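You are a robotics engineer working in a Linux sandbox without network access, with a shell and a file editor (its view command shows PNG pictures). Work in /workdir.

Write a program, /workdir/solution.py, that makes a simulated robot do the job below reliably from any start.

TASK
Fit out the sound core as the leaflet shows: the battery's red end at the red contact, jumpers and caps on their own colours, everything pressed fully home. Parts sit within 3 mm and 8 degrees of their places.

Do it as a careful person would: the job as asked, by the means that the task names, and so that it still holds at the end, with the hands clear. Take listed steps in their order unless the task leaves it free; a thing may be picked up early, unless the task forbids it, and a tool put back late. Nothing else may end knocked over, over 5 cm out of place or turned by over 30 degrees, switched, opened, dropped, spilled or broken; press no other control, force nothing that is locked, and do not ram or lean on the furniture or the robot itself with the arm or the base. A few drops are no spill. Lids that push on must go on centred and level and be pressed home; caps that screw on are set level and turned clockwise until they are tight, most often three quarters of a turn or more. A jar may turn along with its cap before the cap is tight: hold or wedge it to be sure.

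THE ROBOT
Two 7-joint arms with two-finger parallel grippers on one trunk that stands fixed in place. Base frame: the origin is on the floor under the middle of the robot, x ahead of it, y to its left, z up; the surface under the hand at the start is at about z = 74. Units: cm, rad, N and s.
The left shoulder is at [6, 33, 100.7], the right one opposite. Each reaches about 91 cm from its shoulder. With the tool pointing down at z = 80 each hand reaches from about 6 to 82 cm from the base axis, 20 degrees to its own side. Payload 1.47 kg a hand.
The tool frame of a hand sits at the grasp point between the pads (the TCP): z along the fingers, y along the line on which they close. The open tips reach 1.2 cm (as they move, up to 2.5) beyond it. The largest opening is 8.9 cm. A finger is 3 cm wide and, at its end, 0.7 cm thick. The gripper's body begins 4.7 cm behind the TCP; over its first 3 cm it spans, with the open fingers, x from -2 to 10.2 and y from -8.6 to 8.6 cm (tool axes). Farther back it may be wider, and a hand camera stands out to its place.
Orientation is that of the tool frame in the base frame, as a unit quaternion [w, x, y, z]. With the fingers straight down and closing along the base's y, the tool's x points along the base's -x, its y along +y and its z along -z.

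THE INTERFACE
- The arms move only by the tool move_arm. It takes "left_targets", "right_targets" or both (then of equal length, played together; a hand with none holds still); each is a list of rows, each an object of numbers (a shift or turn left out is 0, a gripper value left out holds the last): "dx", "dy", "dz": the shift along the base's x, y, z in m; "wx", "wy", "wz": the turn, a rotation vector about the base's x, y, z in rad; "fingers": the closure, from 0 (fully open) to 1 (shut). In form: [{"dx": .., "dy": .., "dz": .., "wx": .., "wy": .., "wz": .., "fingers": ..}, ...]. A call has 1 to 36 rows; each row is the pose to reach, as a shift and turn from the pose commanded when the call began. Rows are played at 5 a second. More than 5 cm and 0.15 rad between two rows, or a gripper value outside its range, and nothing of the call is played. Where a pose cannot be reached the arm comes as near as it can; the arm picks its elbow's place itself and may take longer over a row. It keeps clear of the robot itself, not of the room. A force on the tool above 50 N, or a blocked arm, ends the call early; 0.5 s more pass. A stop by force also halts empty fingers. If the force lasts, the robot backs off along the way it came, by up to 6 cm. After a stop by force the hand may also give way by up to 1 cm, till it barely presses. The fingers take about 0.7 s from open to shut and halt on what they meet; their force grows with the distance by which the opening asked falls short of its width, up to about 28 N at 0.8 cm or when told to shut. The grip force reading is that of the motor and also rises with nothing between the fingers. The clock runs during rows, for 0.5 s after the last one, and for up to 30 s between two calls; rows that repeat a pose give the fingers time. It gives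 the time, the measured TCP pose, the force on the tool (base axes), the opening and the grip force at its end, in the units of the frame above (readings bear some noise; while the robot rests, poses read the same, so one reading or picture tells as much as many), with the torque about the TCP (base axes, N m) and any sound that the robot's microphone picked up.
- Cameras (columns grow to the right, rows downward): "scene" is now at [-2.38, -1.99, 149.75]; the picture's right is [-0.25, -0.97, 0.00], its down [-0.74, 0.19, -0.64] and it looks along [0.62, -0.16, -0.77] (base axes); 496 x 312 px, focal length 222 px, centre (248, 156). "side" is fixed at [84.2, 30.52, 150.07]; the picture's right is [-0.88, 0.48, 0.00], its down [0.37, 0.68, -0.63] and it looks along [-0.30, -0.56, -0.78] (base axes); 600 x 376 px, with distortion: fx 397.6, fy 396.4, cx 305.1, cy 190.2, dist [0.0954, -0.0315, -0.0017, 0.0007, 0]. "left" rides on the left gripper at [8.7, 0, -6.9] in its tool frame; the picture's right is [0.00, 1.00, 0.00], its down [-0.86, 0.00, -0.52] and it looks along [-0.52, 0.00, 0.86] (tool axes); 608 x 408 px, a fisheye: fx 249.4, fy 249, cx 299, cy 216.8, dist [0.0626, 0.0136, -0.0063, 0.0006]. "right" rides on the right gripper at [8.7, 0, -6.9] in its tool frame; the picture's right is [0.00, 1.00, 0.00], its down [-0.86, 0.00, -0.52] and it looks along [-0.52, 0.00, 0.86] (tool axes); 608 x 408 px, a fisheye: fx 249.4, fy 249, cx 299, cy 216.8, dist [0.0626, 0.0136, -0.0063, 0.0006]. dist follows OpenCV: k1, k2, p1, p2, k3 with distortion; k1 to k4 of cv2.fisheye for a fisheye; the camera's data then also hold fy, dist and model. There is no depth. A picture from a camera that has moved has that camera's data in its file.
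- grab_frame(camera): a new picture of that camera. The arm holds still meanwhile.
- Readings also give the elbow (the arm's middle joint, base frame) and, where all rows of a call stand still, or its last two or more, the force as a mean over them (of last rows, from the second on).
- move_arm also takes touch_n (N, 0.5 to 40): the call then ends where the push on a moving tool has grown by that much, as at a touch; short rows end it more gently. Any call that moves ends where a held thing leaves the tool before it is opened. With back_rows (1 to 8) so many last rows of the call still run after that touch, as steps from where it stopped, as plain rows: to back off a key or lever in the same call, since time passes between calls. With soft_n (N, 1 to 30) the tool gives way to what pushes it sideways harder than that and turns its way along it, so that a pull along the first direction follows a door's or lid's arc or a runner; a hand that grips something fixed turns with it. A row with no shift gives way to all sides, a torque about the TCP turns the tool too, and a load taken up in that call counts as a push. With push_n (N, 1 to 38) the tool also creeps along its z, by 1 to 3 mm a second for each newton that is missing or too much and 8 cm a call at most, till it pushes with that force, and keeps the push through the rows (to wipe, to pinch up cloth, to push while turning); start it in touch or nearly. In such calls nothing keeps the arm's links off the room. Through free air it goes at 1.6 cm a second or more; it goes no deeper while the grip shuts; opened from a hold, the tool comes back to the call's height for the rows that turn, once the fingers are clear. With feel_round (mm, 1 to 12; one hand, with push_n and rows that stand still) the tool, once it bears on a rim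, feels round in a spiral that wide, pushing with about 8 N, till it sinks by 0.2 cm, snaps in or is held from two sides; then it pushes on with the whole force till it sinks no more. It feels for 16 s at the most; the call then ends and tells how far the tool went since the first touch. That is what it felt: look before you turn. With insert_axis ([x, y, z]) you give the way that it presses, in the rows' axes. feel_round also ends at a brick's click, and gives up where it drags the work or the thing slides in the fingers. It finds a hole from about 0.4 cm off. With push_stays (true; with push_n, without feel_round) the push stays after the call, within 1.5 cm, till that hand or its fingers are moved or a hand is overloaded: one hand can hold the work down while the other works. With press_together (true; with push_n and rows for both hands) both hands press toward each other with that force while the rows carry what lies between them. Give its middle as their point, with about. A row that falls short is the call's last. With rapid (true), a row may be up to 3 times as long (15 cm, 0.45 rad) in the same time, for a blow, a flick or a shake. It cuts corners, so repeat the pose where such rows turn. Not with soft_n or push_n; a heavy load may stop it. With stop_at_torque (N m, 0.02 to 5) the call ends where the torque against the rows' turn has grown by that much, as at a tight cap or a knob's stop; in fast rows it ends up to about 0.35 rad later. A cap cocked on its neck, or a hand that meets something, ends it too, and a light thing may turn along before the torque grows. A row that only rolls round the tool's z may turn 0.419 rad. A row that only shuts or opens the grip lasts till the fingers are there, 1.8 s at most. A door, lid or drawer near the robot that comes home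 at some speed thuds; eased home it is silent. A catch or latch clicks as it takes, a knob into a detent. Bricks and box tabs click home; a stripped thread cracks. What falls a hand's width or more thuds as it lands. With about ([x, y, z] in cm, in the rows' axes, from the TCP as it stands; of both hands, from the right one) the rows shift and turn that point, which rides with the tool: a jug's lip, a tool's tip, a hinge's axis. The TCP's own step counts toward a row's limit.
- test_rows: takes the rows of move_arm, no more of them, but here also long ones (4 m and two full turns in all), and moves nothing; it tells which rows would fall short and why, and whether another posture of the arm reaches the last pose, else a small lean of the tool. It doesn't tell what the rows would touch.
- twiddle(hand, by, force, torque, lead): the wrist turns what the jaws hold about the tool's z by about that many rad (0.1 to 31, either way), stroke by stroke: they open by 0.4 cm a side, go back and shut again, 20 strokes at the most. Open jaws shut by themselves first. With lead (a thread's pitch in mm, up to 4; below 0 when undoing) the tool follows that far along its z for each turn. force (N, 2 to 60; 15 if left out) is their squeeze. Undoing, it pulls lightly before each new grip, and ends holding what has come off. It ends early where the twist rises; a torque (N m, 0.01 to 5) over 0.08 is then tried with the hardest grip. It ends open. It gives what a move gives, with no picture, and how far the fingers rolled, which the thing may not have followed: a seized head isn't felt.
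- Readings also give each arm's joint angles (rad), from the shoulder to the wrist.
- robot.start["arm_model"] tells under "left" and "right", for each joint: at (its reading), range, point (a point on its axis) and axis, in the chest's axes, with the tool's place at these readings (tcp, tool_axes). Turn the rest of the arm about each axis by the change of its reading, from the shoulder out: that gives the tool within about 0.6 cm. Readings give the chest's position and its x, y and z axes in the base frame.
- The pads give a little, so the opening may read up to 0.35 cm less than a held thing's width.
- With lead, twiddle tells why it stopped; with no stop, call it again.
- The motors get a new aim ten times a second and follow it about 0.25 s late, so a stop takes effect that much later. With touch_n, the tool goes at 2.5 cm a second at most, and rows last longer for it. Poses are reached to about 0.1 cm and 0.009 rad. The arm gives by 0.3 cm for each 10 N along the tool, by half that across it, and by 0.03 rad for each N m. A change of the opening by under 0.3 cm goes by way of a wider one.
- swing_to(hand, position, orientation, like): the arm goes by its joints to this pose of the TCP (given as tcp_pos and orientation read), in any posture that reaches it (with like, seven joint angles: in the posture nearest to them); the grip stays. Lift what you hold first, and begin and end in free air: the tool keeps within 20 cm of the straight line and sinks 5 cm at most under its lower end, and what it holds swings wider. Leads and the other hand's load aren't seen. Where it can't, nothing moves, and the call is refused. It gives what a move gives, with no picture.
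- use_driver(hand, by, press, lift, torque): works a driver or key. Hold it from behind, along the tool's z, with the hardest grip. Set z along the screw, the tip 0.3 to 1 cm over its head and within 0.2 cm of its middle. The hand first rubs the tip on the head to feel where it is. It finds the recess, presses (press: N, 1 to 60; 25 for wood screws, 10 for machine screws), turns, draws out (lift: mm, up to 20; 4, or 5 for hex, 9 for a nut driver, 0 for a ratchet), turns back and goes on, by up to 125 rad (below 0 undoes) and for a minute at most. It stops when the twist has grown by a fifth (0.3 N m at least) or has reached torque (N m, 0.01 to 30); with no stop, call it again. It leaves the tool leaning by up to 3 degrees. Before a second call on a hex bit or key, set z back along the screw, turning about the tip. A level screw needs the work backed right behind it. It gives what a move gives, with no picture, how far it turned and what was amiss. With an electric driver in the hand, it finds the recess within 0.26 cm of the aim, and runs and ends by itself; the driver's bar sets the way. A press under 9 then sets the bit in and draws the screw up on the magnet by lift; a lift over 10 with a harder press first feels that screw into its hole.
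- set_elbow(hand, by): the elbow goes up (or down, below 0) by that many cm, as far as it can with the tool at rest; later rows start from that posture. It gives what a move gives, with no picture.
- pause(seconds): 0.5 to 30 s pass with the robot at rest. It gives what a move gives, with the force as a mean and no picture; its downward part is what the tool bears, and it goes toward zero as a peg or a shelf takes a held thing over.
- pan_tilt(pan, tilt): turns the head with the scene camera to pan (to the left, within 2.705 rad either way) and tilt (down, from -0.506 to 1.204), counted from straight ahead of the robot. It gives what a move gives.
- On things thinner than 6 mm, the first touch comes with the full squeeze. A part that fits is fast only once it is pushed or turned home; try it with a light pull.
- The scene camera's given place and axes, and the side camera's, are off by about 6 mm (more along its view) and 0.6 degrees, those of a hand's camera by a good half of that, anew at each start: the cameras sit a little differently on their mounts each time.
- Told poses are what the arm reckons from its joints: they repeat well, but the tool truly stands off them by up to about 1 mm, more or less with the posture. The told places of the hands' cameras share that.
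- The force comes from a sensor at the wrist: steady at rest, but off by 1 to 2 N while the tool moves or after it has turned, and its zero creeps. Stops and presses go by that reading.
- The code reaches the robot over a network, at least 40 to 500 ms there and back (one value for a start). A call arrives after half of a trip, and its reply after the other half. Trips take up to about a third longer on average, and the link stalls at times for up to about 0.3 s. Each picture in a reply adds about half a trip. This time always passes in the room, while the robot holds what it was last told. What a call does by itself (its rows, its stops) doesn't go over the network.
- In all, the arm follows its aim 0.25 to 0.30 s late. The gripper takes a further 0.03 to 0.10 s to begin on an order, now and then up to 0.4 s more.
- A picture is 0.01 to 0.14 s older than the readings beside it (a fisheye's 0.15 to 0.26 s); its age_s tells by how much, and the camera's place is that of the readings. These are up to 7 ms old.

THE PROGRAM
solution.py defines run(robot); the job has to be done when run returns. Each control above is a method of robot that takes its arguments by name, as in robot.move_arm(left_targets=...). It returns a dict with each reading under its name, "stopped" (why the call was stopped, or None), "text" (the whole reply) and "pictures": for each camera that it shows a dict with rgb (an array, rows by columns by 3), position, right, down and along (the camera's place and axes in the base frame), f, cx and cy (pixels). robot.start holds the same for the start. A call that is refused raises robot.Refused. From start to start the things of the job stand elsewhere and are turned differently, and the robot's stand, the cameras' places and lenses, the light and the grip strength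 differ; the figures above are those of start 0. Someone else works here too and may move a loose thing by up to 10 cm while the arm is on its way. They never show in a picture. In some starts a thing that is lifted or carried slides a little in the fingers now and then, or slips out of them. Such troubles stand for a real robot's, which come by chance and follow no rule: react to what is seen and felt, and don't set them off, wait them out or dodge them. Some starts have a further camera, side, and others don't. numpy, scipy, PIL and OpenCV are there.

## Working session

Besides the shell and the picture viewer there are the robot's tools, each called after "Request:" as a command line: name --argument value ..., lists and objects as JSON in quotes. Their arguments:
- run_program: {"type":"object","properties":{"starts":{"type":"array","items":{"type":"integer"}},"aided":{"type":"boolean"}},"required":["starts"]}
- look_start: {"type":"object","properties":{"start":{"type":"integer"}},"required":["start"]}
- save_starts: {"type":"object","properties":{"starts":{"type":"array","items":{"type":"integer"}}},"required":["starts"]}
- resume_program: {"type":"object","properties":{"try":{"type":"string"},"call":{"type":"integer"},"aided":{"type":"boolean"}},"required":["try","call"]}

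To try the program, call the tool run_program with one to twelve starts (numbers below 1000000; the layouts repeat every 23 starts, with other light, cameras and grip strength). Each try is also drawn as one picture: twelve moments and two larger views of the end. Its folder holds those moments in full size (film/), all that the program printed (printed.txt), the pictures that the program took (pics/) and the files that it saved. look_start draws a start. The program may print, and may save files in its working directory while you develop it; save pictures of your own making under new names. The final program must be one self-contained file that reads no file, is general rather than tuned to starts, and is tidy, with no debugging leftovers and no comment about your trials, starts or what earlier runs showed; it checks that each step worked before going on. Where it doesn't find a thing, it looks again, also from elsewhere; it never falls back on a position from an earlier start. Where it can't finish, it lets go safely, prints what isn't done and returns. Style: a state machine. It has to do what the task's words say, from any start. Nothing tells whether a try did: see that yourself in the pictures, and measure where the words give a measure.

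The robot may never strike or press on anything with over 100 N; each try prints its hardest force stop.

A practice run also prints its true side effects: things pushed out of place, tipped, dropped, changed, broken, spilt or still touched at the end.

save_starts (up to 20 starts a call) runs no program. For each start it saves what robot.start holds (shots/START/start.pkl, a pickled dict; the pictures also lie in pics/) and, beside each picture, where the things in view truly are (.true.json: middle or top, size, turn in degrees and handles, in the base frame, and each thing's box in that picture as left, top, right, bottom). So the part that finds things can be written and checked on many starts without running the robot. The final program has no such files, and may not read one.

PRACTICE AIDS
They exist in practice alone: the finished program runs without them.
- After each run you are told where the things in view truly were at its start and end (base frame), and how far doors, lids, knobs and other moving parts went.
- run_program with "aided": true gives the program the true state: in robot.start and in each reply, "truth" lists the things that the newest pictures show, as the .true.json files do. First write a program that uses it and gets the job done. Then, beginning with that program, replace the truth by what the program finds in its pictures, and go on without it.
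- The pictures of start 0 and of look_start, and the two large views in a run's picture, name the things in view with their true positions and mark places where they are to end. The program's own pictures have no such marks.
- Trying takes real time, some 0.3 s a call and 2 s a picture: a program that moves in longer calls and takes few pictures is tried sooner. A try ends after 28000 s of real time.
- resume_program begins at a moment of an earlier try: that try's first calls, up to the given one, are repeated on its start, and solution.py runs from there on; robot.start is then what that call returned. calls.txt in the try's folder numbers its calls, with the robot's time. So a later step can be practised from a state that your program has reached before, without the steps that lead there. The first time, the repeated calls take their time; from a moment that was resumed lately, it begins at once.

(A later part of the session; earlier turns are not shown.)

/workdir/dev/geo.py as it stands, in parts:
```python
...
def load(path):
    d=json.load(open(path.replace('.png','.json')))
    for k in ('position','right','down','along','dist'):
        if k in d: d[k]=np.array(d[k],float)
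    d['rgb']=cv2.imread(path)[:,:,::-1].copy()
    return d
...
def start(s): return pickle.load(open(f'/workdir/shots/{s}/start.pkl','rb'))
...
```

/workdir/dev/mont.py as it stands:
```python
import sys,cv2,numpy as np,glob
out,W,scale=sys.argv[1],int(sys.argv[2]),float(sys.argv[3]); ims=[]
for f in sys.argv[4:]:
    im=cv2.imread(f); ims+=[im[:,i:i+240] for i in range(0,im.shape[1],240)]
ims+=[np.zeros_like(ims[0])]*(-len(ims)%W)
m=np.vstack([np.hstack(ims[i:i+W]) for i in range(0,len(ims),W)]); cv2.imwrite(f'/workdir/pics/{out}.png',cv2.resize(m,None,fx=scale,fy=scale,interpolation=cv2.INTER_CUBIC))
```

Request:
run_program --starts '[2,7,10,12]' --aided true

```text
start 2: the program ran to its end; ended at 285 s after 126 calls; force stops 0; side effects: none; picture: runs/012_start2/film.png
truly, at the start (base frame, cm): speaker middle [57.0, 23.3, 76.4], turned 4.0 degrees; lens block middle [66.5, -40.4, 75.3], turned 82.0 degrees; copper light module middle [65.6, -4.6, 76.3], turned -141.0 degrees; purple crystal middle [50.3, -6.3, 76.4], turned 176.0 degrees; crystal cage middle [56.9, -30.5, 77.0], turned 148.0 degrees; green battery middle [50.1, 14.9, 76.0], turned 82.0 degrees; battery clip middle [45.2, 5.0, 75.1], turned 49.0 degrees; battery clip middle [67.5, 23.7, 76.2], turned -14.0 degrees; sound card middle [52.6, -23.3, 76.0], turned -178.0 degrees; red jumper middle [69.4, 5.1, 76.1], turned 117.0 degrees; white jumper middle [74.7, 0.8, 75.0], turned -176.0 degrees; cutoff pin middle [61.8, 20.8, 76.1], turned -70.0 degrees; switch block middle [73.7, 11.0, 75.9], turned -60.0 degrees; orange button cap middle [66.1, -24.5, 75.7], turned 58.0 degrees; blue button cap middle [64.1, -30.0, 75.7], turned -51.0 degrees; core spine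 middle [60.8, -5.2, 76.2], turned -90.0 degrees
truly, at the end (base frame, cm): speaker middle [60.9, 8.6, 77.0], turned -90.0 degrees; lens block middle [66.5, -40.4, 75.3], turned 82.0 degrees; copper light module middle [65.6, -4.6, 76.3], turned -141.0 degrees; purple crystal middle [50.3, -6.3, 76.4], turned 176.0 degrees; crystal cage middle [56.9, -30.5, 77.0], turned 148.0 degrees; green battery middle [60.9, 4.0, 76.6], turned -90.0 degrees; battery clip middle [60.9, 2.1, 77.0], turned 90.0 degrees; battery clip middle [60.9, 5.9, 76.8], turned -91.0 degrees; sound card middle [52.6, -23.3, 76.0], turned -178.0 degrees; red jumper middle [69.5, 5.1, 76.1], turned 117.0 degrees; white jumper middle [74.7, 0.8, 75.0], turned -176.0 degrees; cutoff pin middle [61.9, 20.8, 76.1], turned -70.0 degrees; switch block middle [73.8, 10.9, 75.9], turned -60.0 degrees; orange button cap middle [66.1, -24.5, 75.7], turned 58.0 degrees; blue button cap middle [64.1, -30.0, 75.7], turned -51.0 degrees; core spine middle [60.9, -5.2, 76.2], turned -90.0 degrees
rm.follow([goal])
                                                   ~~~~~~~~~^^^^^^^^^
  File "solution.py", line 943, in swing
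    reply = self.robot.swing_to(hand=self.hand, position=T[:3, 3].tolist(), orientation=quaternion.tolist(),
                                like=q.tolist())
  File "solution.py", line 1454, in g
    try: r=f(**k)
           ~^^^^^
           ~~~~~~~~~~~~^^
Refused: it found no way there; nothing moved

start 7: the program ran to its end; ended at 689 s after 346 calls; force stops 0; side effects: none; picture: runs/012_start7/film.png
truly, at the start (base frame, cm): speaker middle [65.9, 27.6, 75.3], turned 104.0 degrees; lens block middle [54.3, -48.5, 75.3], turned -168.0 degrees; copper light module middle [60.6, -46.7, 75.2], turned -175.0 degrees; purple crystal middle [65.0, -27.2, 76.4], turned 43.0 degrees; crystal cage middle [73.5, -45.8, 75.9], turned -157.0 degrees; green battery middle [46.8, 8.8, 74.9], turned 75.0 degrees; battery clip middle [68.8, 16.0, 76.2], turned 70.0 degrees; battery clip middle [63.8, 8.5, 76.2], turned -141.0 degrees; sound card middle [61.0, -36.2, 76.0], turned 0.0 degrees; red jumper middle [70.4, 4.7, 76.1], turned 77.0 degrees; white jumper middle [72.4, -6.6, 76.1], turned -148.0 degrees; cutoff pin middle [75.1, -30.3, 75.0], turned 148.0 degrees; switch block middle [45.3, -2.7, 75.1], turned 120.0 degrees; orange button cap middle [56.8, -29.1, 75.7], turned -80.0 degrees; blue button cap middle [48.9, -39.2, 75.7], turned -11.0 degrees; core spine middle [60.8, -10.2, 76.2], turned -90.0 degrees
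truly, at the end (base frame, cm): speaker middle [60.8, 3.6, 77.0], turned 90.0 degrees; lens block middle [54.3, -48.5, 75.3], turned -168.0 degrees; copper light module middle [60.6, -46.7, 75.2], turned -175.0 degrees; purple crystal middle [65.1, -27.3, 76.4], turned 43.0 degrees; crystal cage middle [73.5, -45.8, 75.9], turned -157.0 degrees; green battery middle [60.8, -1.0, 76.6], turned -90.0 degrees; battery clip middle [60.8, -2.9, 76.8], turned -90.0 degrees; battery clip middle [60.8, 0.9, 76.8], turned 90.0 degrees; sound card middle [60.8, -7.6, 76.7], turned -90.0 degrees; red jumper middle [60.8, -6.2, 78.0], turned 90.0 degrees; white jumper middle [65.3, -11.9, 75.7], turned 24.0 degrees; cutoff pin middle [60.8, -11.7, 77.6], turned 98.0 degrees; switch block middle [60.8, -14.8, 76.9], turned -90.0 degrees; orange button cap middle [60.8, -13.7, 77.9], turned 12.0 degrees; blue button cap middle [60.8, -15.9, 77.9], turned 78.0 degrees
Trying again: the fingers did not close on the crystal.
Trying again: the fingers did not close on the crystal.
Trying again: the fingers did not close on the crystal.
Trying again: the fingers did not close on the crystal.
Trying again: the fingers did not close on the crystal.
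Trying again: the fingers did not close on the crystal.
Not done: the crystal is not fitted.
Not done: the light module is not fitted.
Not done: the lens is not fitted.
Not done: the cage is not fitted.

start 10: the program ran to its end; ended at 211 s after 98 calls; force stops 0; side effects: ch clip1 is still touched; picture: runs/012_start10/film.png
truly, at the start (base frame, cm): speaker middle [65.3, 32.0, 76.4], turned -136.0 degrees; lens block middle [62.6, -18.4, 76.4], turned -134.0 degrees; copper light module middle [54.1, 8.0, 76.3], turned 151.0 degrees; purple crystal middle [50.9, -39.1, 75.3], turned 151.0 degrees; crystal cage middle [59.1, -23.0, 77.0], turned 80.0 degrees; green battery middle [54.3, 19.6, 76.0], turned 71.0 degrees; battery clip middle [69.7, 6.1, 76.2], turned -41.0 degrees; battery clip middle [47.6, 26.2, 75.4], turned -47.0 degrees; sound card middle [71.2, 23.9, 76.0], turned -161.0 degrees; red jumper middle [73.9, 32.4, 75.0], turned -96.0 degrees; white jumper middle [64.6, 15.5, 76.1], turned 17.0 degrees; cutoff pin middle [71.9, 1.1, 76.1], turned -137.0 degrees; switch block middle [70.6, -38.5, 75.1], turned 134.0 degrees; orange button cap middle [53.4, -10.1, 75.7], turned 41.0 degrees; blue button cap middle [54.9, -27.1, 75.7], turned -24.0 degrees; core spine middle [60.8, -0.2, 76.2], turned -90.0 degrees
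truly, at the end (base frame, cm): speaker middle [60.6, 13.6, 77.0], turned 91.0 degrees; lens block middle [62.6, -18.4, 76.4], turned -134.0 degrees; copper light module middle [54.1, 8.0, 76.3], turned 151.0 degrees; purple crystal middle [50.9, -39.1, 75.3], turned 151.0 degrees; crystal cage middle [59.1, -23.0, 77.0], turned 80.0 degrees; green battery middle [60.7, 9.0, 77.3], turned -90.0 degrees; battery clip middle [69.7, 6.1, 76.2], turned -41.0 degrees; battery clip middle [51.8, 0.1, 87.6], turned 61.0 degrees; sound card middle [71.2, 23.9, 76.0], turned -161.0 degrees; red jumper middle [73.9, 32.4, 75.0], turned -96.0 degrees; white jumper middle [64.6, 15.5, 76.1], turned 17.0 degrees; cutoff pin middle [71.9, 1.1, 76.1], turned -137.0 degrees; switch block middle [70.6, -38.5, 75.1], turned 134.0 degrees; orange button cap middle [53.4, -10.1, 75.7], turned 41.0 degrees; blue button cap middle [54.9, -27.1, 75.7], turned -24.0 degrees; core spine middle [60.8, -0.2, 76.2], turned -89.0 degrees
rm.follow([goal])
                                                   ~~~~~~~~~^^^^^^^^^
  File "solution.py", line 943, in swing
    reply = self.robot.swing_to(hand=self.hand, position=T[:3, 3].tolist(), orientation=quaternion.tolist(),
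                                like=q.tolist())
  File "solution.py", line 1454, in g
    try: r=f(**k)
           ~^^^^^
           ~~~~~~~~~~~~^^
Refused: it found no way there; nothing moved

start 12: the program ran to its end; ended at 468 s after 241 calls; force stops 0; side effects: none; picture: runs/012_start12/film.png
truly, at the start (base frame, cm): speaker middle [51.0, 1.0, 76.4], turned -163.0 degrees; lens block middle [55.8, 3.0, 76.4], turned 58.0 degrees; copper light module middle [55.2, -20.6, 76.3], turned 129.0 degrees; purple crystal middle [49.0, -7.2, 76.4], turned -72.0 degrees; crystal cage middle [59.8, -20.1, 77.0], turned -17.0 degrees; green battery middle [47.2, 18.6, 74.9], turned -89.0 degrees; battery clip middle [55.4, 9.5, 76.2], turned -125.0 degrees; battery clip middle [51.9, 20.1, 76.2], turned -59.0 degrees; sound card middle [56.7, 34.9, 75.7], turned -59.0 degrees; red jumper middle [66.5, 18.4, 76.1], turned -132.0 degrees; white jumper middle [72.4, 11.4, 76.1], turned 47.0 degrees; cutoff pin middle [72.2, -14.6, 76.1], turned -33.0 degrees; switch block middle [70.6, -19.4, 76.2], turned -108.0 degrees; orange button cap middle [34.6, -17.7, 74.6], turned -150.0 degrees; blue button cap middle [60.8, -39.7, 74.6], turned 20.0 degrees; core spine middle [60.8, -0.2, 76.2], turned -90.0 degrees
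truly, at the end (base frame, cm): speaker middle [61.0, 13.6, 77.0], turned 90.0 degrees; lens block middle [55.9, 3.0, 76.4], turned 58.0 degrees; copper light module middle [55.3, -20.6, 76.3], turned 129.0 degrees; purple crystal middle [49.1, -7.2, 76.4], turned -72.0 degrees; crystal cage middle [59.9, -20.1, 77.0], turned -17.0 degrees; green battery middle [61.0, 9.0, 76.7], turned -91.0 degrees; battery clip middle [61.0, 7.1, 76.8], turned -90.0 degrees; battery clip middle [61.0, 10.9, 77.0], turned -90.0 degrees; sound card middle [61.0, 2.5, 76.8], turned -90.0 degrees; red jumper middle [61.0, 3.9, 78.1], turned -90.0 degrees; white jumper middle [61.0, 1.1, 78.1], turned -91.0 degrees; cutoff pin middle [60.9, -2.2, 77.3], turned -136.0 degrees; switch block middle [60.9, -4.8, 76.9], turned -90.0 degrees; orange button cap middle [34.6, -17.7, 74.6], turned -150.0 degrees; blue button cap middle [60.8, -39.7, 74.6], turned 20.0 degrees; core spine middle [60.9, -0.2, 76.2], turned -90.0 degrees
rm.follow([goal])
                                                   ~~~~~~~~~^^^^^^^^^
  File "solution.py", line 943, in swing
    reply = self.robot.swing_to(hand=self.hand, position=T[:3, 3].tolist(), orientation=quaternion.tolist(),
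                                like=q.tolist())
  File "solution.py", line 1454, in g
    try: r=f(**k)
           ~^^^^^
           ~~~~~~~~~~~~^^
Refused: it found no way there; nothing moved
```

```bash
cd /workdir/runs; cat > /workdir/dev/lg.sh <<'E'
#!/bin/bash
# compact log view
sed -e 's/  */ /g; s/\[ /[/g; s/ \]/]/g; s/move_ //; s/np.float64//g' -e "s/'//g; s/, soft_n: 2//; s/ real=[0-9]*//; s/\([^0-9]\)0\./\1./g; s/ (left hand)//; s/ (right hand)//; s/touch at a touch.*/touch/; s/heard: snap/SNAP/g" "$@"
E
chmod +x /workdir/dev/lg.sh; /workdir/dev/lg.sh 012_start2/log.txt | grep -v '^plan\|^carry\|^align\|^insert\|^check' | cut -c1-170 | head -80
```

```text
/workdir/runs/012_start2 {}
survey [] #0 t=0
 #5 swing {hand: left} F [-.2 -.2 -.2] o 8.89 
 #21 swing {hand: right} F [-.6 2.2 .7] o 8.89 
 q [.74, .61, .61, .62, .64, .56, .64, .7, .69, .62, .7, .76, .73, .47, .59] missing []
 left 2.6 0/0y4 > 0/-0y-90 True
pick [speaker] #50 t=96
 #53 {touch_n: 5} F [-.1 .1 -.2] o 3.15 
 #54 {} F [. .1 .2] o 2.59 
 hover q.64 [.03 -.03 -.] [-. . -.]
 #57 hold q.44 [.05 -.01 .05] [-.1 -. .] | x.73 [-.53 .05 .76] [.2 41.5 -.1] true [-.11 -.02 -.01] 1
 #58 {touch_n: 4} F [. -.1 .] o 2.59 rel [.02 .08 1.37] .2d 
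 #59 hold q.45 [.05 -. .05] [-.1 -. .] | x.56 [-.26 .04 .48] [.2 41.6 -.1] true [-.07 -.04 .04] 0
 spine a.77 [-. -.04 .04] [. . -.]
 #60 {touch_n: 4} F [.2 .1 .6] o 2.59 rel [-.01 -.02 -.] .6d STOP row 9: touch was asked; the commanded pose now lies on the rows line, as far along as th
 #61 {push_n: 7} F [-1.3 .7 6.2] o 2.59 rel [.04 .07 -.04] .6d 
 #62 {push_n: 11} F [-3. 1.6 10.6] o 2.59 rel [.07 .11 -.05] .6d 
 #63 {push_n: 15} F [-4.1 1.4 14.9] o 2.59 rel [.06 .14 -.05] .8d 
 #64 {push_n: 22} F [-8.4 4.1 21.8] o 2.59 rel [.07 .19 -.07] .9d 
 #65 {} F [-.1 . -.1] o 3.18 rel [.05 .25 -.14] .8d 
 spine a.75 [.07 .16 .03] [-. . -.7]
 seated q.50 [.01 -. -.03] [-.1 -.3 .2] true [-.05 .01 .] -91.0 0
 left 1.8 30/0y82 > 30/0y-91 True
pick [battery] #68 t=160
 #72 {touch_n: 5} F [.1 .2 .] o 2.42 
 #73 {} F [-.2 .2 .1] o 1.75 
 hover q.80 [.08 -.01 -.] [. -. .]
 #77 hold q.47 [-.09 -.05 .] [-.2 -. .3] | x1.18 [-.88 .01 .78] [.1 -12.1 -.1] SLID true [.84 -.01 -.79] 0
 #78 {touch_n: 4} F [. . -.1] o 1.75 rel [-.04 .04 2.22] .4d 
 #79 hold q.46 [-.9 .01 .76] [.1 -12.1 -.2] | x1.25 [-.94 .02 1.21] [.1 2.4 -.2] SLID true [.88 -.06 -1.19] 12
 spine a.60 [-.17 .09 .06] [. . -.5]
 #80 {touch_n: 4} F [.4 1.6 1.1] o 1.75 rel [-.07 .06 -.13] .4d 
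 #81 {push_n: 7} F [-1.9 4.1 5.5] o 1.75 rel [-.11 .01 -.95] .2d 
 #82 {push_n: 11} F [-3.9 4.8 8.5] o 1.75 rel [-.1 .01 -1.3] .2d 
 #83 {push_n: 15} F [-7.3 6.5 14.8] o 1.75 rel [-.04 .04 -1.64] .2d SNAP
 #84 {push_n: 22} F [-9.3 8.1 22.1] o 1.75 rel [-.01 .06 -1.72] .4d 
 #85 {} F [-.1 -.1 -.1] o 2.34 rel [-.02 .01 -1.7] .4d 
 spine a.60 [.07 .08 .01] [-. . -.4]
 seated q.56 [.01 . .06] [. -.5 -.3] true [-.04 .09 .02] -91.0 1
 left 2.72 -0/-0y-13 > 0/0y-90 True
pick [clip] #88 t=206
 #91 {touch_n: 5} F [. .1 .1] o 3.36 
 #92 {} F [-.1 .2 .1] o 2.73 
 hover q.71 [.03 -.08 -.] [. . -.3]
 #95 hold q.43 [.05 -.01 -.05] [-. . .1] | x1.10 [-.64 -.04 .77] [-.2 24.7 -.] true [-.02 .01 -.05] 1
 #96 {touch_n: 4} F [. -.1 .] o 2.73 rel [.06 . 1.8] .1d 
 #97 hold q.39 [.04 . -.06] [-. -. .] | x1.01 [-.77 -.07 .86] [-.1 22.1 .1] true [-.08 -.07 -.03] 0
 spine a.71 [.06 .11 .] [-. -. -.9]
 #98 {touch_n: 4} F [-.9 .2 2.6] o 2.73 rel [. -. .07] .2d SNAP
 #99 {push_n: 7} F [-3.3 1.7 7.2] o 2.73 rel [. .01 .07] .2d 
 #100 {push_n: 11} F [-3.2 1.8 9.8] o 2.73 rel [.01 .01 .07] .2d 
 #101 {push_n: 15} F [-6.5 3.8 16.] o 2.73 rel [.01 .03 .06] .2d 
 #102 {push_n: 22} F [-9.8 5.2 21.8] o 2.73 rel [.03 .06 -.01] .3d 
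 #103 {} F [. .2 -.1] o 3.33 rel [.02 .04 .01] .4d 
 spine a.68 [.04 .17 .] [-. -. -.9]
 seated q.61 [. -. .02] [-.1 -.1 -.] true [-. -. .01] -92.0 0
 right 2.72 -0/-0y49 > -0/-0y89 True
pick [clip] #106 t=244
 #110 {touch_n: 5} F [. . .] o 3.33 
 #111 {} F [. . .5] o 2.69 
 hover q.55 [.09 .08 -.] [-. -. -.8]
 #114 hold q.36 [-.01 .02 .09] [-.1 . -.1] | x1.27 [-.26 .02 .51] [-.1 25. -.2] SLID true [.26 -.1 -.39] 0
 #115 {touch_n: 4} F [.1 -.1 .9] o 2.69 rel [.07 -.06 3.5] 2.6d 
 #116 hold q.37 [-.28 . .49] [-.1 25. -.3] | x.99 [.21 .03 .85] [-.2 49.6 -.3] true [.36 -.05 -.39] 22
 spine a.66 [.11 .21 .01] [. . -.8]
 #117 {touch_n: 4} F [.1 .2 .] o 2.69 rel [.27 -.17 2.28] 1.0d 
 #118 {push_n: 7} F [.6 .3 3.1] o 2.69 rel [.22 -.21 .7] 1.2d 
 #119 {push_n: 11} F [-2. -1.8 10.5] o 2.69 rel [.22 -.15 .21] 1.1d 
 #120 {push_n: 15} F [-2.1 -2.7 14.5] o 2.73 rel [.24 -.04 .13] 1.2d 
 #121 {push_n: 22} F [-2.8 -4.3 19.7] o 2.73 rel [.24 -.02 -.19] 1.2d 
 #122 {} F [-.2 .2 -.1] o 3.33 rel [.26 -.01 -.22] 1.3d 
 REFUSED swing_to it found no way there; nothing moved
Traceback (most recent call last):
 File "solution.py", line 1551, in run
 try: j.run(traced(first))
 ~~~~~^^^^^^^^^^^^^^^
 File "solution.py", line 1431, in run
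 state = state()
 File "solution.py", line 1544, in g
 try: nxt=state()
```

```bash
cd /workdir/runs; /workdir/dev/lg.sh 012_start7/log.txt | grep -v '^plan\|^carry\|^align\|^insert\|^check\|{} F\|touch_n: 5.*o [0-9.]* $\|push_n: 11.*d $\|hover' | sed 's/STOP row \([0-9]*\): touch.*/TOUCH/' | cut -c1-135 | head -150
```

```text
/workdir/runs/012_start7 {soft_n: 2}
survey [] #0 t=0
 #6 swing {hand: left} F [.6 .9 .7] o 8.87 
 #40 swing {hand: right} F [-.7 .5 1.3] o 8.87 
 q [.73, .61, .27, .56, .72, .66, .74, .7, .69, .66, .63, .73, .79, .75, .21, .51, .43, .23, .14, .1, .09] missing []
 left 2.6 0/-0y-76 > 0/0y-90 True
pick [speaker] #52 t=90
 #60 hold q.47 [-.04 -.01 -.03] [-. -. -.] | x1.10 [-.29 -.01 .29] [. 1.7 -.1] true [.01 -.09 -.05] 0
 #61 {touch_n: 4} F [-.2 -.4 .] o 2.59 rel [. -.01 1.41] .2d 
 #62 hold q.46 [-.04 -. -.03] [-. -. -.] | x.92 [-.61 -.02 .87] [.1 23.9 -.] true [-.03 -.15 -.03] 0
 spine a.75 [-.02 -.06 .05] [. .1 -.]
 #63 {touch_n: 4} F [.3 .5 .6] o 2.59 rel [-. . -.06] .2d TOUCH
 #64 {push_n: 7} F [. .3 7.] o 2.59 rel [.05 .11 -.09] .4d 
 #66 {push_n: 15} F [-2.4 1. 14.8] o 2.59 rel [.05 .13 -.1] .6d 
 #67 {push_n: 22} F [-.5 .3 19.4] o 2.59 rel [.03 .11 -.12] 1.0d 
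 spine a.73 [.03 -.17 .03] [-. . .3]
 seated q.47 [-.01 -. .05] [-.2 .4 -.2] true [-.07 .02 -.] 90.0 0
 left 1.8 45/-0y75 > 45/-0y-90 True
pick [battery] #71 t=155
 #80 hold q.51 [-.05 -.06 -.08] [-. -. .] | x1.41 [-.62 -.02 .97] [-.1 12.9 .1] SLID true [.66 -.11 -.96] 0
 #81 {touch_n: 4} F [-.2 .1 -.2] o 1.76 rel [.02 .07 2.18] .4d 
 #82 hold q.55 [-.61 -.02 .99] [-.1 12.9 .2] | x.85 [-1.36 . 1.62] [-.3 -2.9 .3] true [.67 -.07 -1.03] 13
 spine a.70 [.02 -.13 -.06] [-. -. .3]
 #83 {touch_n: 4} F [.1 .3 -.6] o 1.76 rel [-. -. -.15] .3d 
 #84 {push_n: 7} F [-1.7 1.7 6.9] o 1.76 rel [-.01 .08 -.46] .2d 
 #86 {push_n: 15} F [-.2 -.1 12.7] o 1.76 rel [-.01 .09 -.49] .8d 
 #87 {push_n: 22} F [-2.9 1.9 20.6] o 1.76 rel [-.03 .1 -.81] 1.2d 
 spine a.67 [-.03 -.18 .07] [. .1 .8]
 seated q.56 [-. .01 .32] [. .3 .3] true [.01 .12 .65] -88.0 13
 left 2.72 0/0y39 > -0/0y-89 True
pick [clip] #91 t=204
 #100 hold q.45 [-. -.01 -.08] [.1 . .] | x1.02 [-.65 -.07 .7] [. 23.9 -.1] true [.02 -.12 -.09] 0
 #101 {touch_n: 4} F [-.6 .1 -.1] o 2.68 rel [.04 .03 1.89] .2d 
 #102 hold q.37 [-.01 .01 -.09] [-.2 . -.1] | x1.02 [-.71 .03 .72] [.2 20.6 .1] true [.05 -.12 -.03] 0
 spine a.72 [-.01 -.18 .01] [. . .8]
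 #103 {touch_n: 4} F [.4 -.4 .5] o 2.68 rel [.03 .06 1.1] .2d TOUCH
 #104 {push_n: 7} F [-.7 . 6.9] o 2.68 rel [.05 .07 1.04] .5d 
 #106 {push_n: 15} F [.6 .3 6.] o 2.68 rel [-.06 -.01 -.] .6d SNAP, snap
 #107 {push_n: 22} F [-2.6 2. 21.4] o 2.68 rel [.01 .1 -.05] .6d 
 spine a.69 [-.04 -.21 .02] [. . .7]
 seated q.60 [-. . -.02] [.1 .1 .] true [.02 .16 -.01] 91.0 0
 left 2.72 0/-0y70 > -0/0y-89 True
pick [clip] #111 t=240
 #120 hold q.30 [.09 -.01 .06] [. . .] | x.67 [.02 .01 -.5] [. 37. -.] true [-.09 -.15 .01] 0
 #121 {touch_n: 4} F [-.1 -.5 .1] o 2.68 rel [-.02 .08 1.83] .4d 
 #122 hold q.36 [.09 -.01 .05] [-. -. .] | x1.01 [-.63 -.06 .9] [-.1 21.6 .1] true [-.08 -.14 .07] 0
 spine a.69 [.01 -.15 .03] [. .1 .7]
 #123 {touch_n: 4} F [-.1 .5 2.9] o 2.68 rel [.03 -.01 .08] .3d SNAP
 #124 {push_n: 7} F [-1.2 1.7 7.] o 2.68 rel [.04 -.01 .08] .2d 
 #126 {push_n: 15} F [-2. 1.6 14.8] o 2.68 rel [.05 . .06] .4d 
 #127 {push_n: 22} F [-2.1 1. 20.4] o 2.68 rel [.04 . -.04] 1.0d 
 spine a.72 [-.01 -.14 .02] [. . .7]
 seated q.54 [-. . .02] [.1 . -.1] true [-.02 .09 -.01] -89.0 0
 right 2.36 -0/0y0 > -0/0y-89 True
pick [sound card] #131 t=277
 #139 hold q.44 [. -.02 .01] [-.1 -. .1] | x1.01 [-.02 -.01 .03] [-.1 -.4 .1] true [-.01 .05 .04] 1
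 #140 {touch_n: 4} F [.2 -.2 -.1] o 2.39 rel [-.03 -.01 1.01] .1d 
 #141 hold q.41 [.01 -.02 .01] [-. . .1] | x1.00 [.03 -.02 -.01] [. .2 .1] true [-.02 .03 .01] 0
 spine a.76 [.03 .03 .02] [-. -. .8]
 #142 {touch_n: 4} F [. .2 .3] o 2.39 rel [-.03 .01 .01] .3d TOUCH
 #143 {push_n: 7} F [-1.2 .4 5.7] o 2.39 rel [-.03 .01 .01] .4d 
 #145 {push_n: 15} F [-2.2 -.3 15.3] o 2.39 rel [-.03 .01 .01] .6d 
 #146 {push_n: 22} F [-2.3 -.4 21.4] o 2.39 rel [-.04 -. -.01] 1.0d 
 spine a.75 [.04 .04 .02] [. . .5]
 seated q.48 [-. -. .05] [-.2 .1 .] true [-.06 . .07] -90.0 0
 right 2.2 -0/0y-60 > 0/-0y91 True
pick [switch block] #150 t=313
 #158 hold q.27 [.13 -.01 .13] [-.1 -. -.] | x.30 [-.1 -.01 1.47] [-. 38.8 .] true [-.08 .02 .04] 1
 #159 {touch_n: 4} F [. . .] o 2.2 rel [-.01 .01 1.05] .3d 
 #160 hold q.28 [.13 -.02 .13] [.1 -. -.1] | x.44 [.84 -.04 1.04] [.1 39. .] true [-.06 .02 .] 0
 spine a.75 [.1 .09 -.02] [-. .1 .5]
 #161 {touch_n: 4} F [.3 .7 .4] o 2.2 rel [-.1 .01 .08] .3d TOUCH
 #162 {push_n: 7} F [-1. .5 6.2] o 2.2 rel [-.1 .04 .07] .3d 
 #164 {push_n: 15} F [-2.4 -1. 14.6] o 2.2 rel [-.11 .04 .07] .3d 
 #165 {push_n: 22} F [-.1 .4 19.7] o 2.2 rel [-.11 .01 .05] 1.0d 
 spine a.69 [.12 .03 -.01] [-. .1 .1]
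 seated q.40 [.01 . -.04] [. -.3 .1] true [-.03 .01 .07] -90.0 0
 left 1.2 0/-0y-13 > -0/-0y0 True
pick [red jumper] #169 t=347
 #178 hold q.51 [. .03 -.01] [.1 -. -.] | x1.09 [-.04 .03 -.07] [.1 29.8 -.] true [.1 -.09 -.11] 0
 #179 {touch_n: 4} F [.2 -.3 .1] o 1.21 rel [.01 -.06 1.09] .3d 
 #180 hold q.36 [.01 .03 .] [. . -.] | x1.15 [.02 .03 -.12] [.1 29.6 -.] true [.09 -.05 -.12] 1
 spine a.69 [.07 -.05 .05] [.1 . .1]
 #181 {touch_n: 4} F [. -.3 1.8] o 1.21 rel [.02 .07 -.] .3d SNAP
 #182 {push_n: 7} F [-.2 -.3 5.5] o 1.21 rel [.01 .07 -.] .1d 
 #184 {push_n: 15} F [-1.3 1.2 15.2] o 1.21 rel [.04 .09 -.05] .3d heard: pop
 #185 {push_n: 22} F [-1.8 1.2 21.4] o 1.21 rel [.04 .07 -.1] .7d 
 spine a.62 [-.04 .05 .05] [. . -.1]
 seated q.36 [-. -. .15] [-.1 .1 .1] true [.02 .09 .16] 90.0 0
 right 1.6 0/0y34 > 0/0y90 True
pick [white jumper] #189 t=385
 #197 hold q.20 [.01 -.03 -.04] [-.1 . .1] | x1.37 [1.02 .02 .09] [.1 29.4 -.1] SLID true [-.98 -.01 -.11] 1
 #198 {touch_n: 4} F [-.5 .2 .1] o 1.6 rel [.05 -.01 1.09] .4d 
 #199 hold q.18 [1.03 -.06 .1] [.1 29.4 -.1] | x1.17 [1.4 -.07 1.07] [.1 60.4 -.1] SLID true [-1.38 .07 -1.09] 29
 spine a.64 [-.02 .12 .03] [-.1 -. -.2]
 #200 {touch_n: 4} F [-.5 -.1 .] o 1.6 rel [1.47 .11 .69] 7.9d TOUCH
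 #201 {push_n: 7} F [.4 -.3 3.9] o 1.6 rel [1.52 .14 .27] 9.9d 
 #203 {push_n: 15} F [3.2 .1 10.7] o 1.6 rel [1.67 .23 -.55] 13.9d 
 #204 {push_n: 22} F [2.9 -1.7 18.6] o 1.6 rel [1.76 .5 -1.03] 16.3d SNAP
 spine a.65 [-. .05 .05] [-. -. .6]
 seated q.19 [-. -. .34] [-.2 .1 -.] true [1.39 .07 -.14] -89.0 21
inspect [cutoff pin] #208 t=421
 q [.36] [20.16 14.32 -.02] 0/0y-0
 right 1.4 15/-0y-30 > 15/0y-89 True
pick [cutoff pin] #213 t=431
 #220 hold q.38 [-.03 -.03 -.04] [-. -. .] | x1.00 [-.01 -.03 -.06] [-. -.1 .] true [-.01 .06 -.07] 0
 #221 {touch_n: 4} F [. -.4 .] o 1.4 rel [-.07 .05 1.56] .0d TOUCH
 #222 hold q.40 [-.02 -.03 -.03] [-. . -.] | x.66 [-.22 -.06 -.3] [.1 35.3 -.] true [.01 .02 .02] 0
 spine a.74 [-.01 .12 -.01] [-. .1 .8]
 #223 {touch_n: 4} F [.1 -1.3 .6] o 1.4 rel [.08 .08 1.49] .2d TOUCH
 #224 {push_n: 7} F [1. -3.2 2.9] o 1.4 rel [.29 .16 .99] .4d 
 #226 {push_n: 15} F [-1. -2. 14.8] o 1.4 rel [.31 .25 .89] .9d 
 #227 {push_n: 22} F [-.1 -1.9 19.5] o 1.4 rel [.43 .29 .65] 1.1d 
 spine a.68 [-.05 .11 .05] [-. .1 .8]
 seated q.04 [. -. .65] [-. -.1 .] true [1.04 .11 .76] 96.0 42
 right 1.5 0/0y-1 > 0/-0y91 True
pick [orange cap] #231 t=463
 #238 hold q.37 [.01 -. .05] [-.1 . .] | x1.05 [-.36 .03 .43] [-. 14.7 .] true [.08 -.05 -.02] 0
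 #239 {touch_n: 4} F [-.1 -.1 .2] o 1.48 rel [.04 -.04 1.28] .2d 
 #240 hold q.25 [.01 . .05] [-. . .] | x.81 [-1.11 .04 .62] [.1 35.8 -.1] true [.08 .02 .03] 0
 spine a.66 [.04 .1 .] [-.1 .1 .7]
 #241 {touch_n: 4} F [-.4 -.2 1.1] o 1.48 rel [.03 .05 .59] .0d TOUCH
 #242 {push_n: 7} F [-.9 -1.5 5.] o 1.48 rel [.1 .08 .36] .4d heard: pop
 #244 {push_n: 15} F [-.6 .6 12.5] o 1.48 rel [.12 . .05] .4d SNAP
 #245 {push_n: 22} F [-1.8 -.3 19.] o 1.48 rel [.01 .05 -.36] .6d 
 spine a.67 [.11 .02 -.03] [-. . -.]
 seated q.31 [-. . .12] [-.1 .1 .] true [-.01 .01 .11] 13.0 0
 right 1.5 0/-0y-1 > 0/-0y90 True
pick [blue cap] #249 t=496
 #256 hold q.44 [. -.02 -.03] [. . .] | x.95 [-.41 .02 .37] [-. 14.3 .] true [.08 -.03 -.] 0
 #257 {touch_n: 4} F [.1 .1 -.1] o 1.48 rel [.09 .07 1.35] .2d 
 #258 hold q.33 [-. -.02 -.03] [. . .] | x.86 [-.9 .04 .74] [-. 29.9 .] true [.1 .03 -.05] 0
 spine a.61 [.11 .04 .] [-. -. -.]
 #259 {touch_n: 4} F [-.2 -.3 .7] o 1.48 rel [-.02 -.02 .21] .7d TOUCH
 #260 {push_n: 7} F [.1 . 5.7] o 1.48 rel [-.01 .08 .19] 1.0d 
 #261 {push_n: 11} F [-2.4 -.8 10.5] o 1.48 rel [.01 .07 .11] 1.0d SNAP
 #262 {push_n: 15} F [. .2 13.4] o 1.48 rel [-. .1 .06] 1.4d heard: pop
 #263 {push_n: 22} F [-2.2 -.9 19.] o 1.48 rel [-.05 .12 -.33] 1.6d 
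 spine a.64 [.1 .02 -.01] [-. . .]
 seated q.43 [. -. .08] [-.1 -.2 .] true [-.11 .01 .09] 78.0 0
 right 1.21 0/-0y11 > 0/-0y60 True
pick [crystal] #267 t=529
 MISHAP the fingers did not close on the crystal
recover [crystal] #271 t=538
inspect [crystal] #273 t=541
 q [.71] [17.01 4.27 1.37] -0/0y43
 right 1.21 -0/-0y13 > 0/-0y60 True
pick [crystal] #279 t=553
 MISHAP the fingers did not close on the crystal
recover [crystal] #284 t=564
```

```bash
cd /workdir/runs; /workdir/dev/lg.sh 012_start12/log.txt | grep  '^pick\|push_n\|seated\|SNAP\|pop\|TOUCH\|STOP\|SLID\|REFU' | sed 's/STOP row \([0-9]*\): touch.*along as[a-z ]*/TOUCH /; s/o [0-9.]* rel/rel/' | cut -c1-125 | tail -n +7| head -75; grep -h "pop\|snap" 012_start*/printed.txt | head -3
```

```text
pick [battery] #68 t=142
 #76 {touch_n: 4} F [.4 .2 .6] o 6.48 TOUCH 
pick [battery] #84 t=184
 #91 hold q.47 [-.01 -.02 -.07] [. . -.] | x1.34 [-.82 -.05 .67] [-.2 -12.3 .3] SLID true [1.02 .04 -.63] 1
 #95 {push_n: 7} F [-1.7 .8 6.6] rel [.02 .07 -.32] .2d 
 #96 {push_n: 11} F [-2.7 1.3 11.] rel [.02 .09 -.33] .4d 
 #97 {push_n: 15} F [-4.5 2. 14.7] rel [.02 .11 -.34] .4d 
 #98 {push_n: 22} F [-7.4 2.7 21.2] rel [.07 .13 -.61] .7d 
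 seated q.42 [. .01 1.81] [-. . .3] true [.4 .05 .84] -90.0 16
pick [clip] #102 t=215
 #112 {touch_n: 4} F [-.3 .2 .8] rel [-.01 .04 .3] .4d TOUCH 
 #113 {push_n: 7} F [-2.1 1.4 6.3] rel [-.03 .11 .27] .5d 
 #114 {push_n: 11} F [-5.2 2.6 12.] rel [-.03 .15 .23] .6d 
 #115 {push_n: 15} F [-6.1 3.2 14.6] rel [-.02 .16 .21] .5d 
 #116 {push_n: 22} F [-9.5 4.8 21.2] rel [-.04 .21 .07] .6d 
 seated q.54 [-. . .45] [.4 -. -.4] true [.13 .03 .37] -91.0 6
pick [clip] #120 t=246
 #131 {touch_n: 4} F [-.2 .1 .5] rel [-.1 -.02 1.41] .5d TOUCH 
 #132 {push_n: 7} F [-.9 -.1 6.9] rel [-.16 .04 1.36] .7d 
 #133 {push_n: 11} F [-1.9 -1. 9.6] rel [-.16 .12 .95] .6d 
 #134 {push_n: 15} F [-5.7 -4.8 13.7] rel [-.04 .01 .04] .4d SNAP, snap
 #135 {push_n: 22} F [-7.4 -6.2 21.1] rel [-.08 .03 .01] .5d 
 seated q.48 [-.01 . -.01] [.1 .3 .1] true [.03 .1 -.01] -90.0 0
pick [sound card] #139 t=279
 #150 {touch_n: 4} F [-.4 .5 .4] rel [-.01 -.04 .01] .2d TOUCH SNAP
 #151 {push_n: 7} F [-3.3 2. 6.4] rel [.01 -.02 -.] .4d 
 #152 {push_n: 11} F [-5.5 3.1 10.8] rel [.04 -.01 -.01] .5d 
 #153 {push_n: 15} F [-7.6 4.4 14.1] rel [.04 . -.03] .4d 
 #154 {push_n: 22} F [-12.2 6.6 22.2] rel [.05 .03 -.01] .3d 
 seated q.49 [. -. .02] [-. -.1 -.1] true [.22 -.08 .1] -91.0 0
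pick [switch block] #158 t=316
 #169 {touch_n: 4} F [.4 .2 .4] rel [-.03 .04 -.] .3d TOUCH SNAP
 #170 {push_n: 7} F [-2.9 -1.5 5.6] rel [-.04 .06 -.01] .2d 
 #171 {push_n: 11} F [-5.3 -2.9 10.5] rel [-.06 .08 -.02] .2d 
 #172 {push_n: 15} F [-6.6 -2.5 13.7] rel [-.07 .08 -.06] .4d 
 #173 {push_n: 22} F [-9.5 -4.8 22.3] rel [-.1 .1 -.06] .4d 
 seated q.37 [.01 -.01 -.05] [-.1 -.5 .2] true [.04 .09 .11] -91.0 0
pick [red jumper] #177 t=350
 #188 {touch_n: 4} F [.3 . .4] rel [-.06 -.02 .01] .3d TOUCH SNAP
 #189 {push_n: 7} F [-3.2 1.4 6.7] rel [-.05 .01 .01] .3d 
 #190 {push_n: 11} F [-5.6 2.7 11.3] rel [-.04 .02 .] .3d 
 #191 {push_n: 15} F [-5.5 2.2 14.7] rel [.03 .05 -.02] .5d heard: pop
 #192 {push_n: 22} F [-9.3 4.2 22.3] rel [.06 .09 -.05] .5d 
 seated q.34 [. -. -.01] [-.1 -.1 .1] true [.13 . .11] -90.0 0
pick [white jumper] #196 t=384
 #207 {touch_n: 4} F [-.4 . .5] rel [.04 .01 .15] .1d TOUCH SNAP
 #208 {push_n: 7} F [-3.1 1.5 7.4] rel [.09 .03 .12] .1d 
 #209 {push_n: 11} F [-4.6 1.8 10.8] rel [.14 .03 .11] .1d 
 #210 {push_n: 15} F [-6.6 3.2 15.2] rel [.17 .04 .1] .1d 
 #211 {push_n: 22} F [-8.5 3.8 20.5] rel [.18 .09 .06] .3d 
 seated q.25 [. -. .23] [-.2 -.1 .1] true [.18 -.03 .24] -91.0 0
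pick [cutoff pin] #221 t=432
 #229 hold q.30 [.07 -.01 -.05] [. . .] | x1.40 [-.25 . .36] [-. 4.4 .] SLID true [.31 -.03 -.48] 0
 #231 hold q.24 [-.25 . .36] [-. 4.3 .] | x1.19 [-1.47 -.02 .84] [-. -23.9 .] SLID true [1.59 -.05 -.9] 4
 #233 {push_n: 7} F [.2 .4 .] rel [.25 -.11 -.82] 3.9d 
 #234 {push_n: 11} F [-1.7 -2.5 10.8] rel [.25 -.05 -1.4] 3.7d 
 #235 {push_n: 15} F [-1.7 -1.7 14.7] rel [.25 -.01 -1.42] 3.7d 
 #236 {push_n: 22} F [-2.6 -2.7 20.8] rel [.19 -.01 -1.51] 3.4d 
 REFUSED swing_to it found no way there; nothing moved
```

```bash
cd /workdir/runs/012_start7; python /workdir/dev/mont.py a 6 1.1 ov0139* ov0141* ov015[89]* ov0160* ov0169* ov0178* ov0180* ov0189* ov0197* ov0199* ov0220* ov0222* ov0238* ov0240* ov0249* ov0258* ov0267*; ls ov02[2-7]*
```

```text
ov0220_hold.jpg
ov0222_seat.jpg
ov0231_check.jpg
ov0238_hold.jpg
ov0240_seat.jpg
ov0249_check.jpg
ov0256_hold.jpg
ov0258_seat.jpg
ov0267_check.jpg
ov0279_insp.jpg
```

View /workdir/pics/a.png

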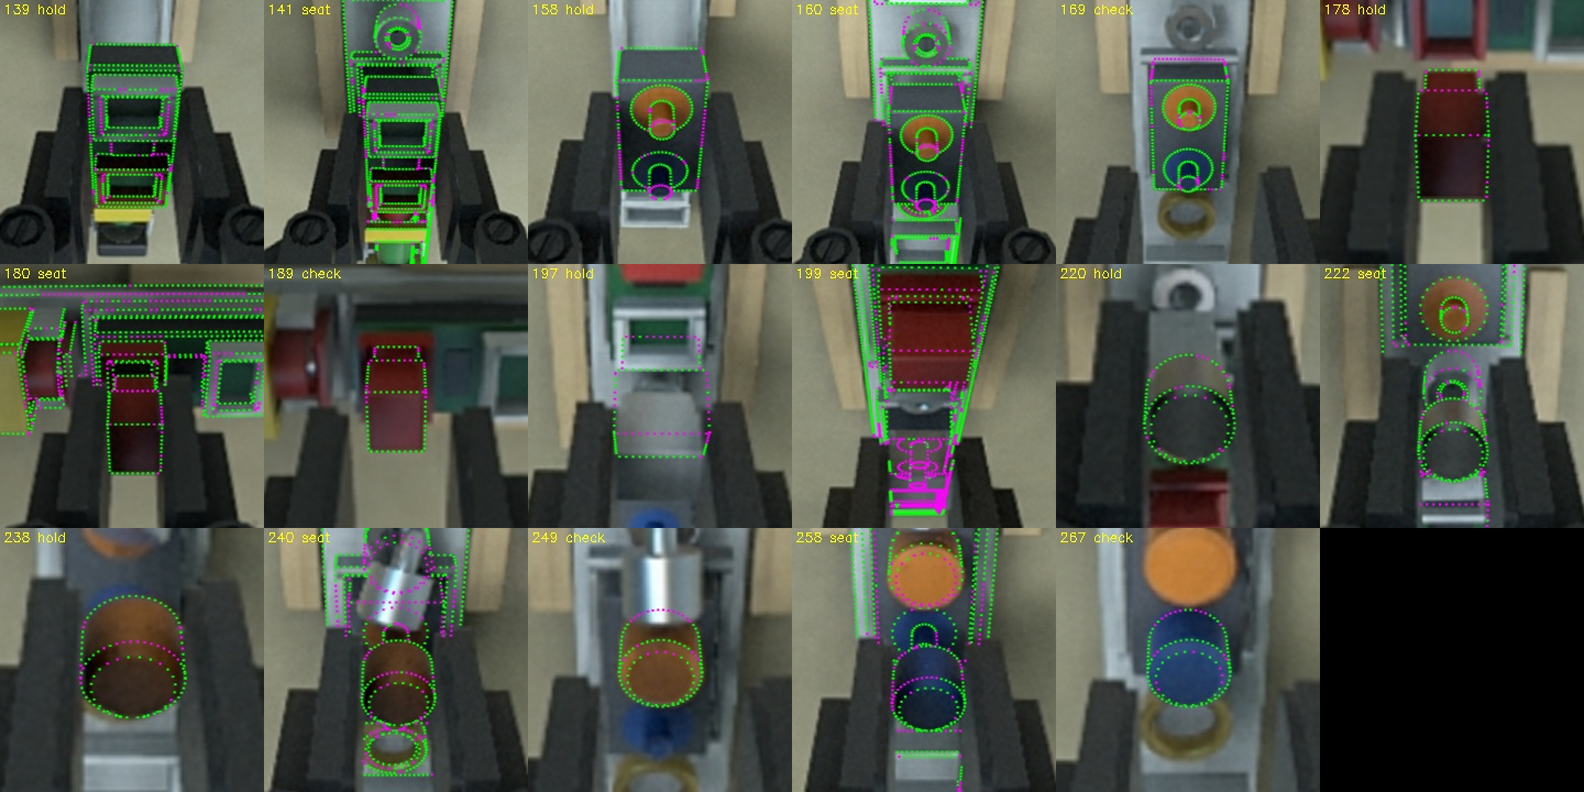

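```bash
cd /workdir/runs; for s in 2 7 10 12; do echo "== $s"; awk '/^pick/{p=$2 $3} /heard/{match($0,/heard.*/); print p,$1,$3,$4,substr($0,RSTART)}' 012_start$s/log.txt | tr '\n' ';' | sed "s/heard: //g; s/{'//g; s/': / /g; s/[],}[]//g"; echo; done; grep -A4 'pick \[crystal' 012_start7/log.txt | head -8; tail -3 012_start10/calls.txt; grep -B8 REFUSED 012_start10/log.txt | cut -c1-200; grep -m1 'STOP' 012_start2/log.txt; python -c "
import pickle;d=pickle.load(open('/workdir/shots/2/start.pkl','rb'));print(d['arm_model']['left']['range']);print(d.keys())"
```

```text
== 2
battery#68 #83 push_n 15 snap;clip#88 #98 touch_n 4 snap;
== 7
clip#91 #106 push_n 15 snap snap;clip#111 #123 touch_n 4 snap;soundcard #142 touch_n 4 snap;switchblock #161 touch_n 4 snap;redjumper #181 touch_n 4 snap;redjumper #184 push_n 15 pop;whitejumper #204 push_n 22 snap;orangecap #242 push_n 7 pop;orangecap #244 push_n 15 snap;orangecap #247 { F snap;bluecap #261 push_n 11 snap;bluecap #262 push_n 15 pop;bluecap #265 { F snap;
== 10

== 12
clip#120 #134 push_n 15 snap snap;soundcard #150 touch_n 4 snap;switchblock #169 touch_n 4 snap;redjumper #188 touch_n 4 snap;redjumper #191 push_n 15 pop;whitejumper #207 touch_n 4 snap;
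pick [crystal] #267 t=529 real=1003
   #270 move_ {'touch_n': 5} F [-0.1 -0.1  0.1] o 1.8  
   #271 move_ {} F [ 0.1 -0.1  0.1] o 1.4  
   MISHAP the fingers did not close on the crystal
recover [crystal] #271 t=538 real=1014
--
pick [crystal] #279 t=553 real=1036
   #283 move_ {'touch_n': 5} F [0.1 0.1 0. ] o 1.8  
95 205.6 s move_arm
96 209.3 s move_arm
97 211.0 s move_arm
   seated q0.61 [ 0.   -0.    0.18] [-0.  -0.1 -0.4] true [ 0.02 -0.04  0.7 ] -90.0 13
plan [clip] #89 t=185 real=347
    left 0.99 -30/0y-136 > 60/0y-30 False
pick [clip] #89 t=185 real=354
   #92 move_ {'touch_n': 5} F [-0.4 -0.1  0.2] o 1.55  
   #93 move_ {} F [-0.4 -0.2  0.3] o 0.99  
   hover q0.69 [ 0.02  0.04 -0.  ] [ 0.  -0.  -0.1]
carry [clip] #93 t=200 real=372
   REFUSED swing_to it found no way there; nothing moved
   #60 move_ {'touch_n': 4} F [0.2 0.1 0.6] o 2.59 rel [-0.01 -0.02 -0.  ] 0.6d STOP row 9 (left hand): touch was asked; the commanded pose now lies on the row's line, as far along as th
[[-3.05433, 3.05433], [-2.02458, 2.05949], [-3.05433, 3.05433], [-0.05236, 3.15905], [-3.05433, 3.05433], [-1.65806, 3.10669], [-3.05433, 3.05433]]
dict_keys(['stopped', 'text', 'clock', 'left_tcp_pos', 'left_orientation', 'left_contact_force', 'left_torque', 'left_opening', 'left_finger_force', 'left_joint angles', 'left_elbow', 'right_tcp_pos', 'right_orientation', 'right_contact_force', 'right_torque', 'right_opening', 'right_finger_force', 'right_joint angles', 'right_elbow', 'chest position', 'chest axes', 'head pan, tilt', 'pictures', 'arm_model'])
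```

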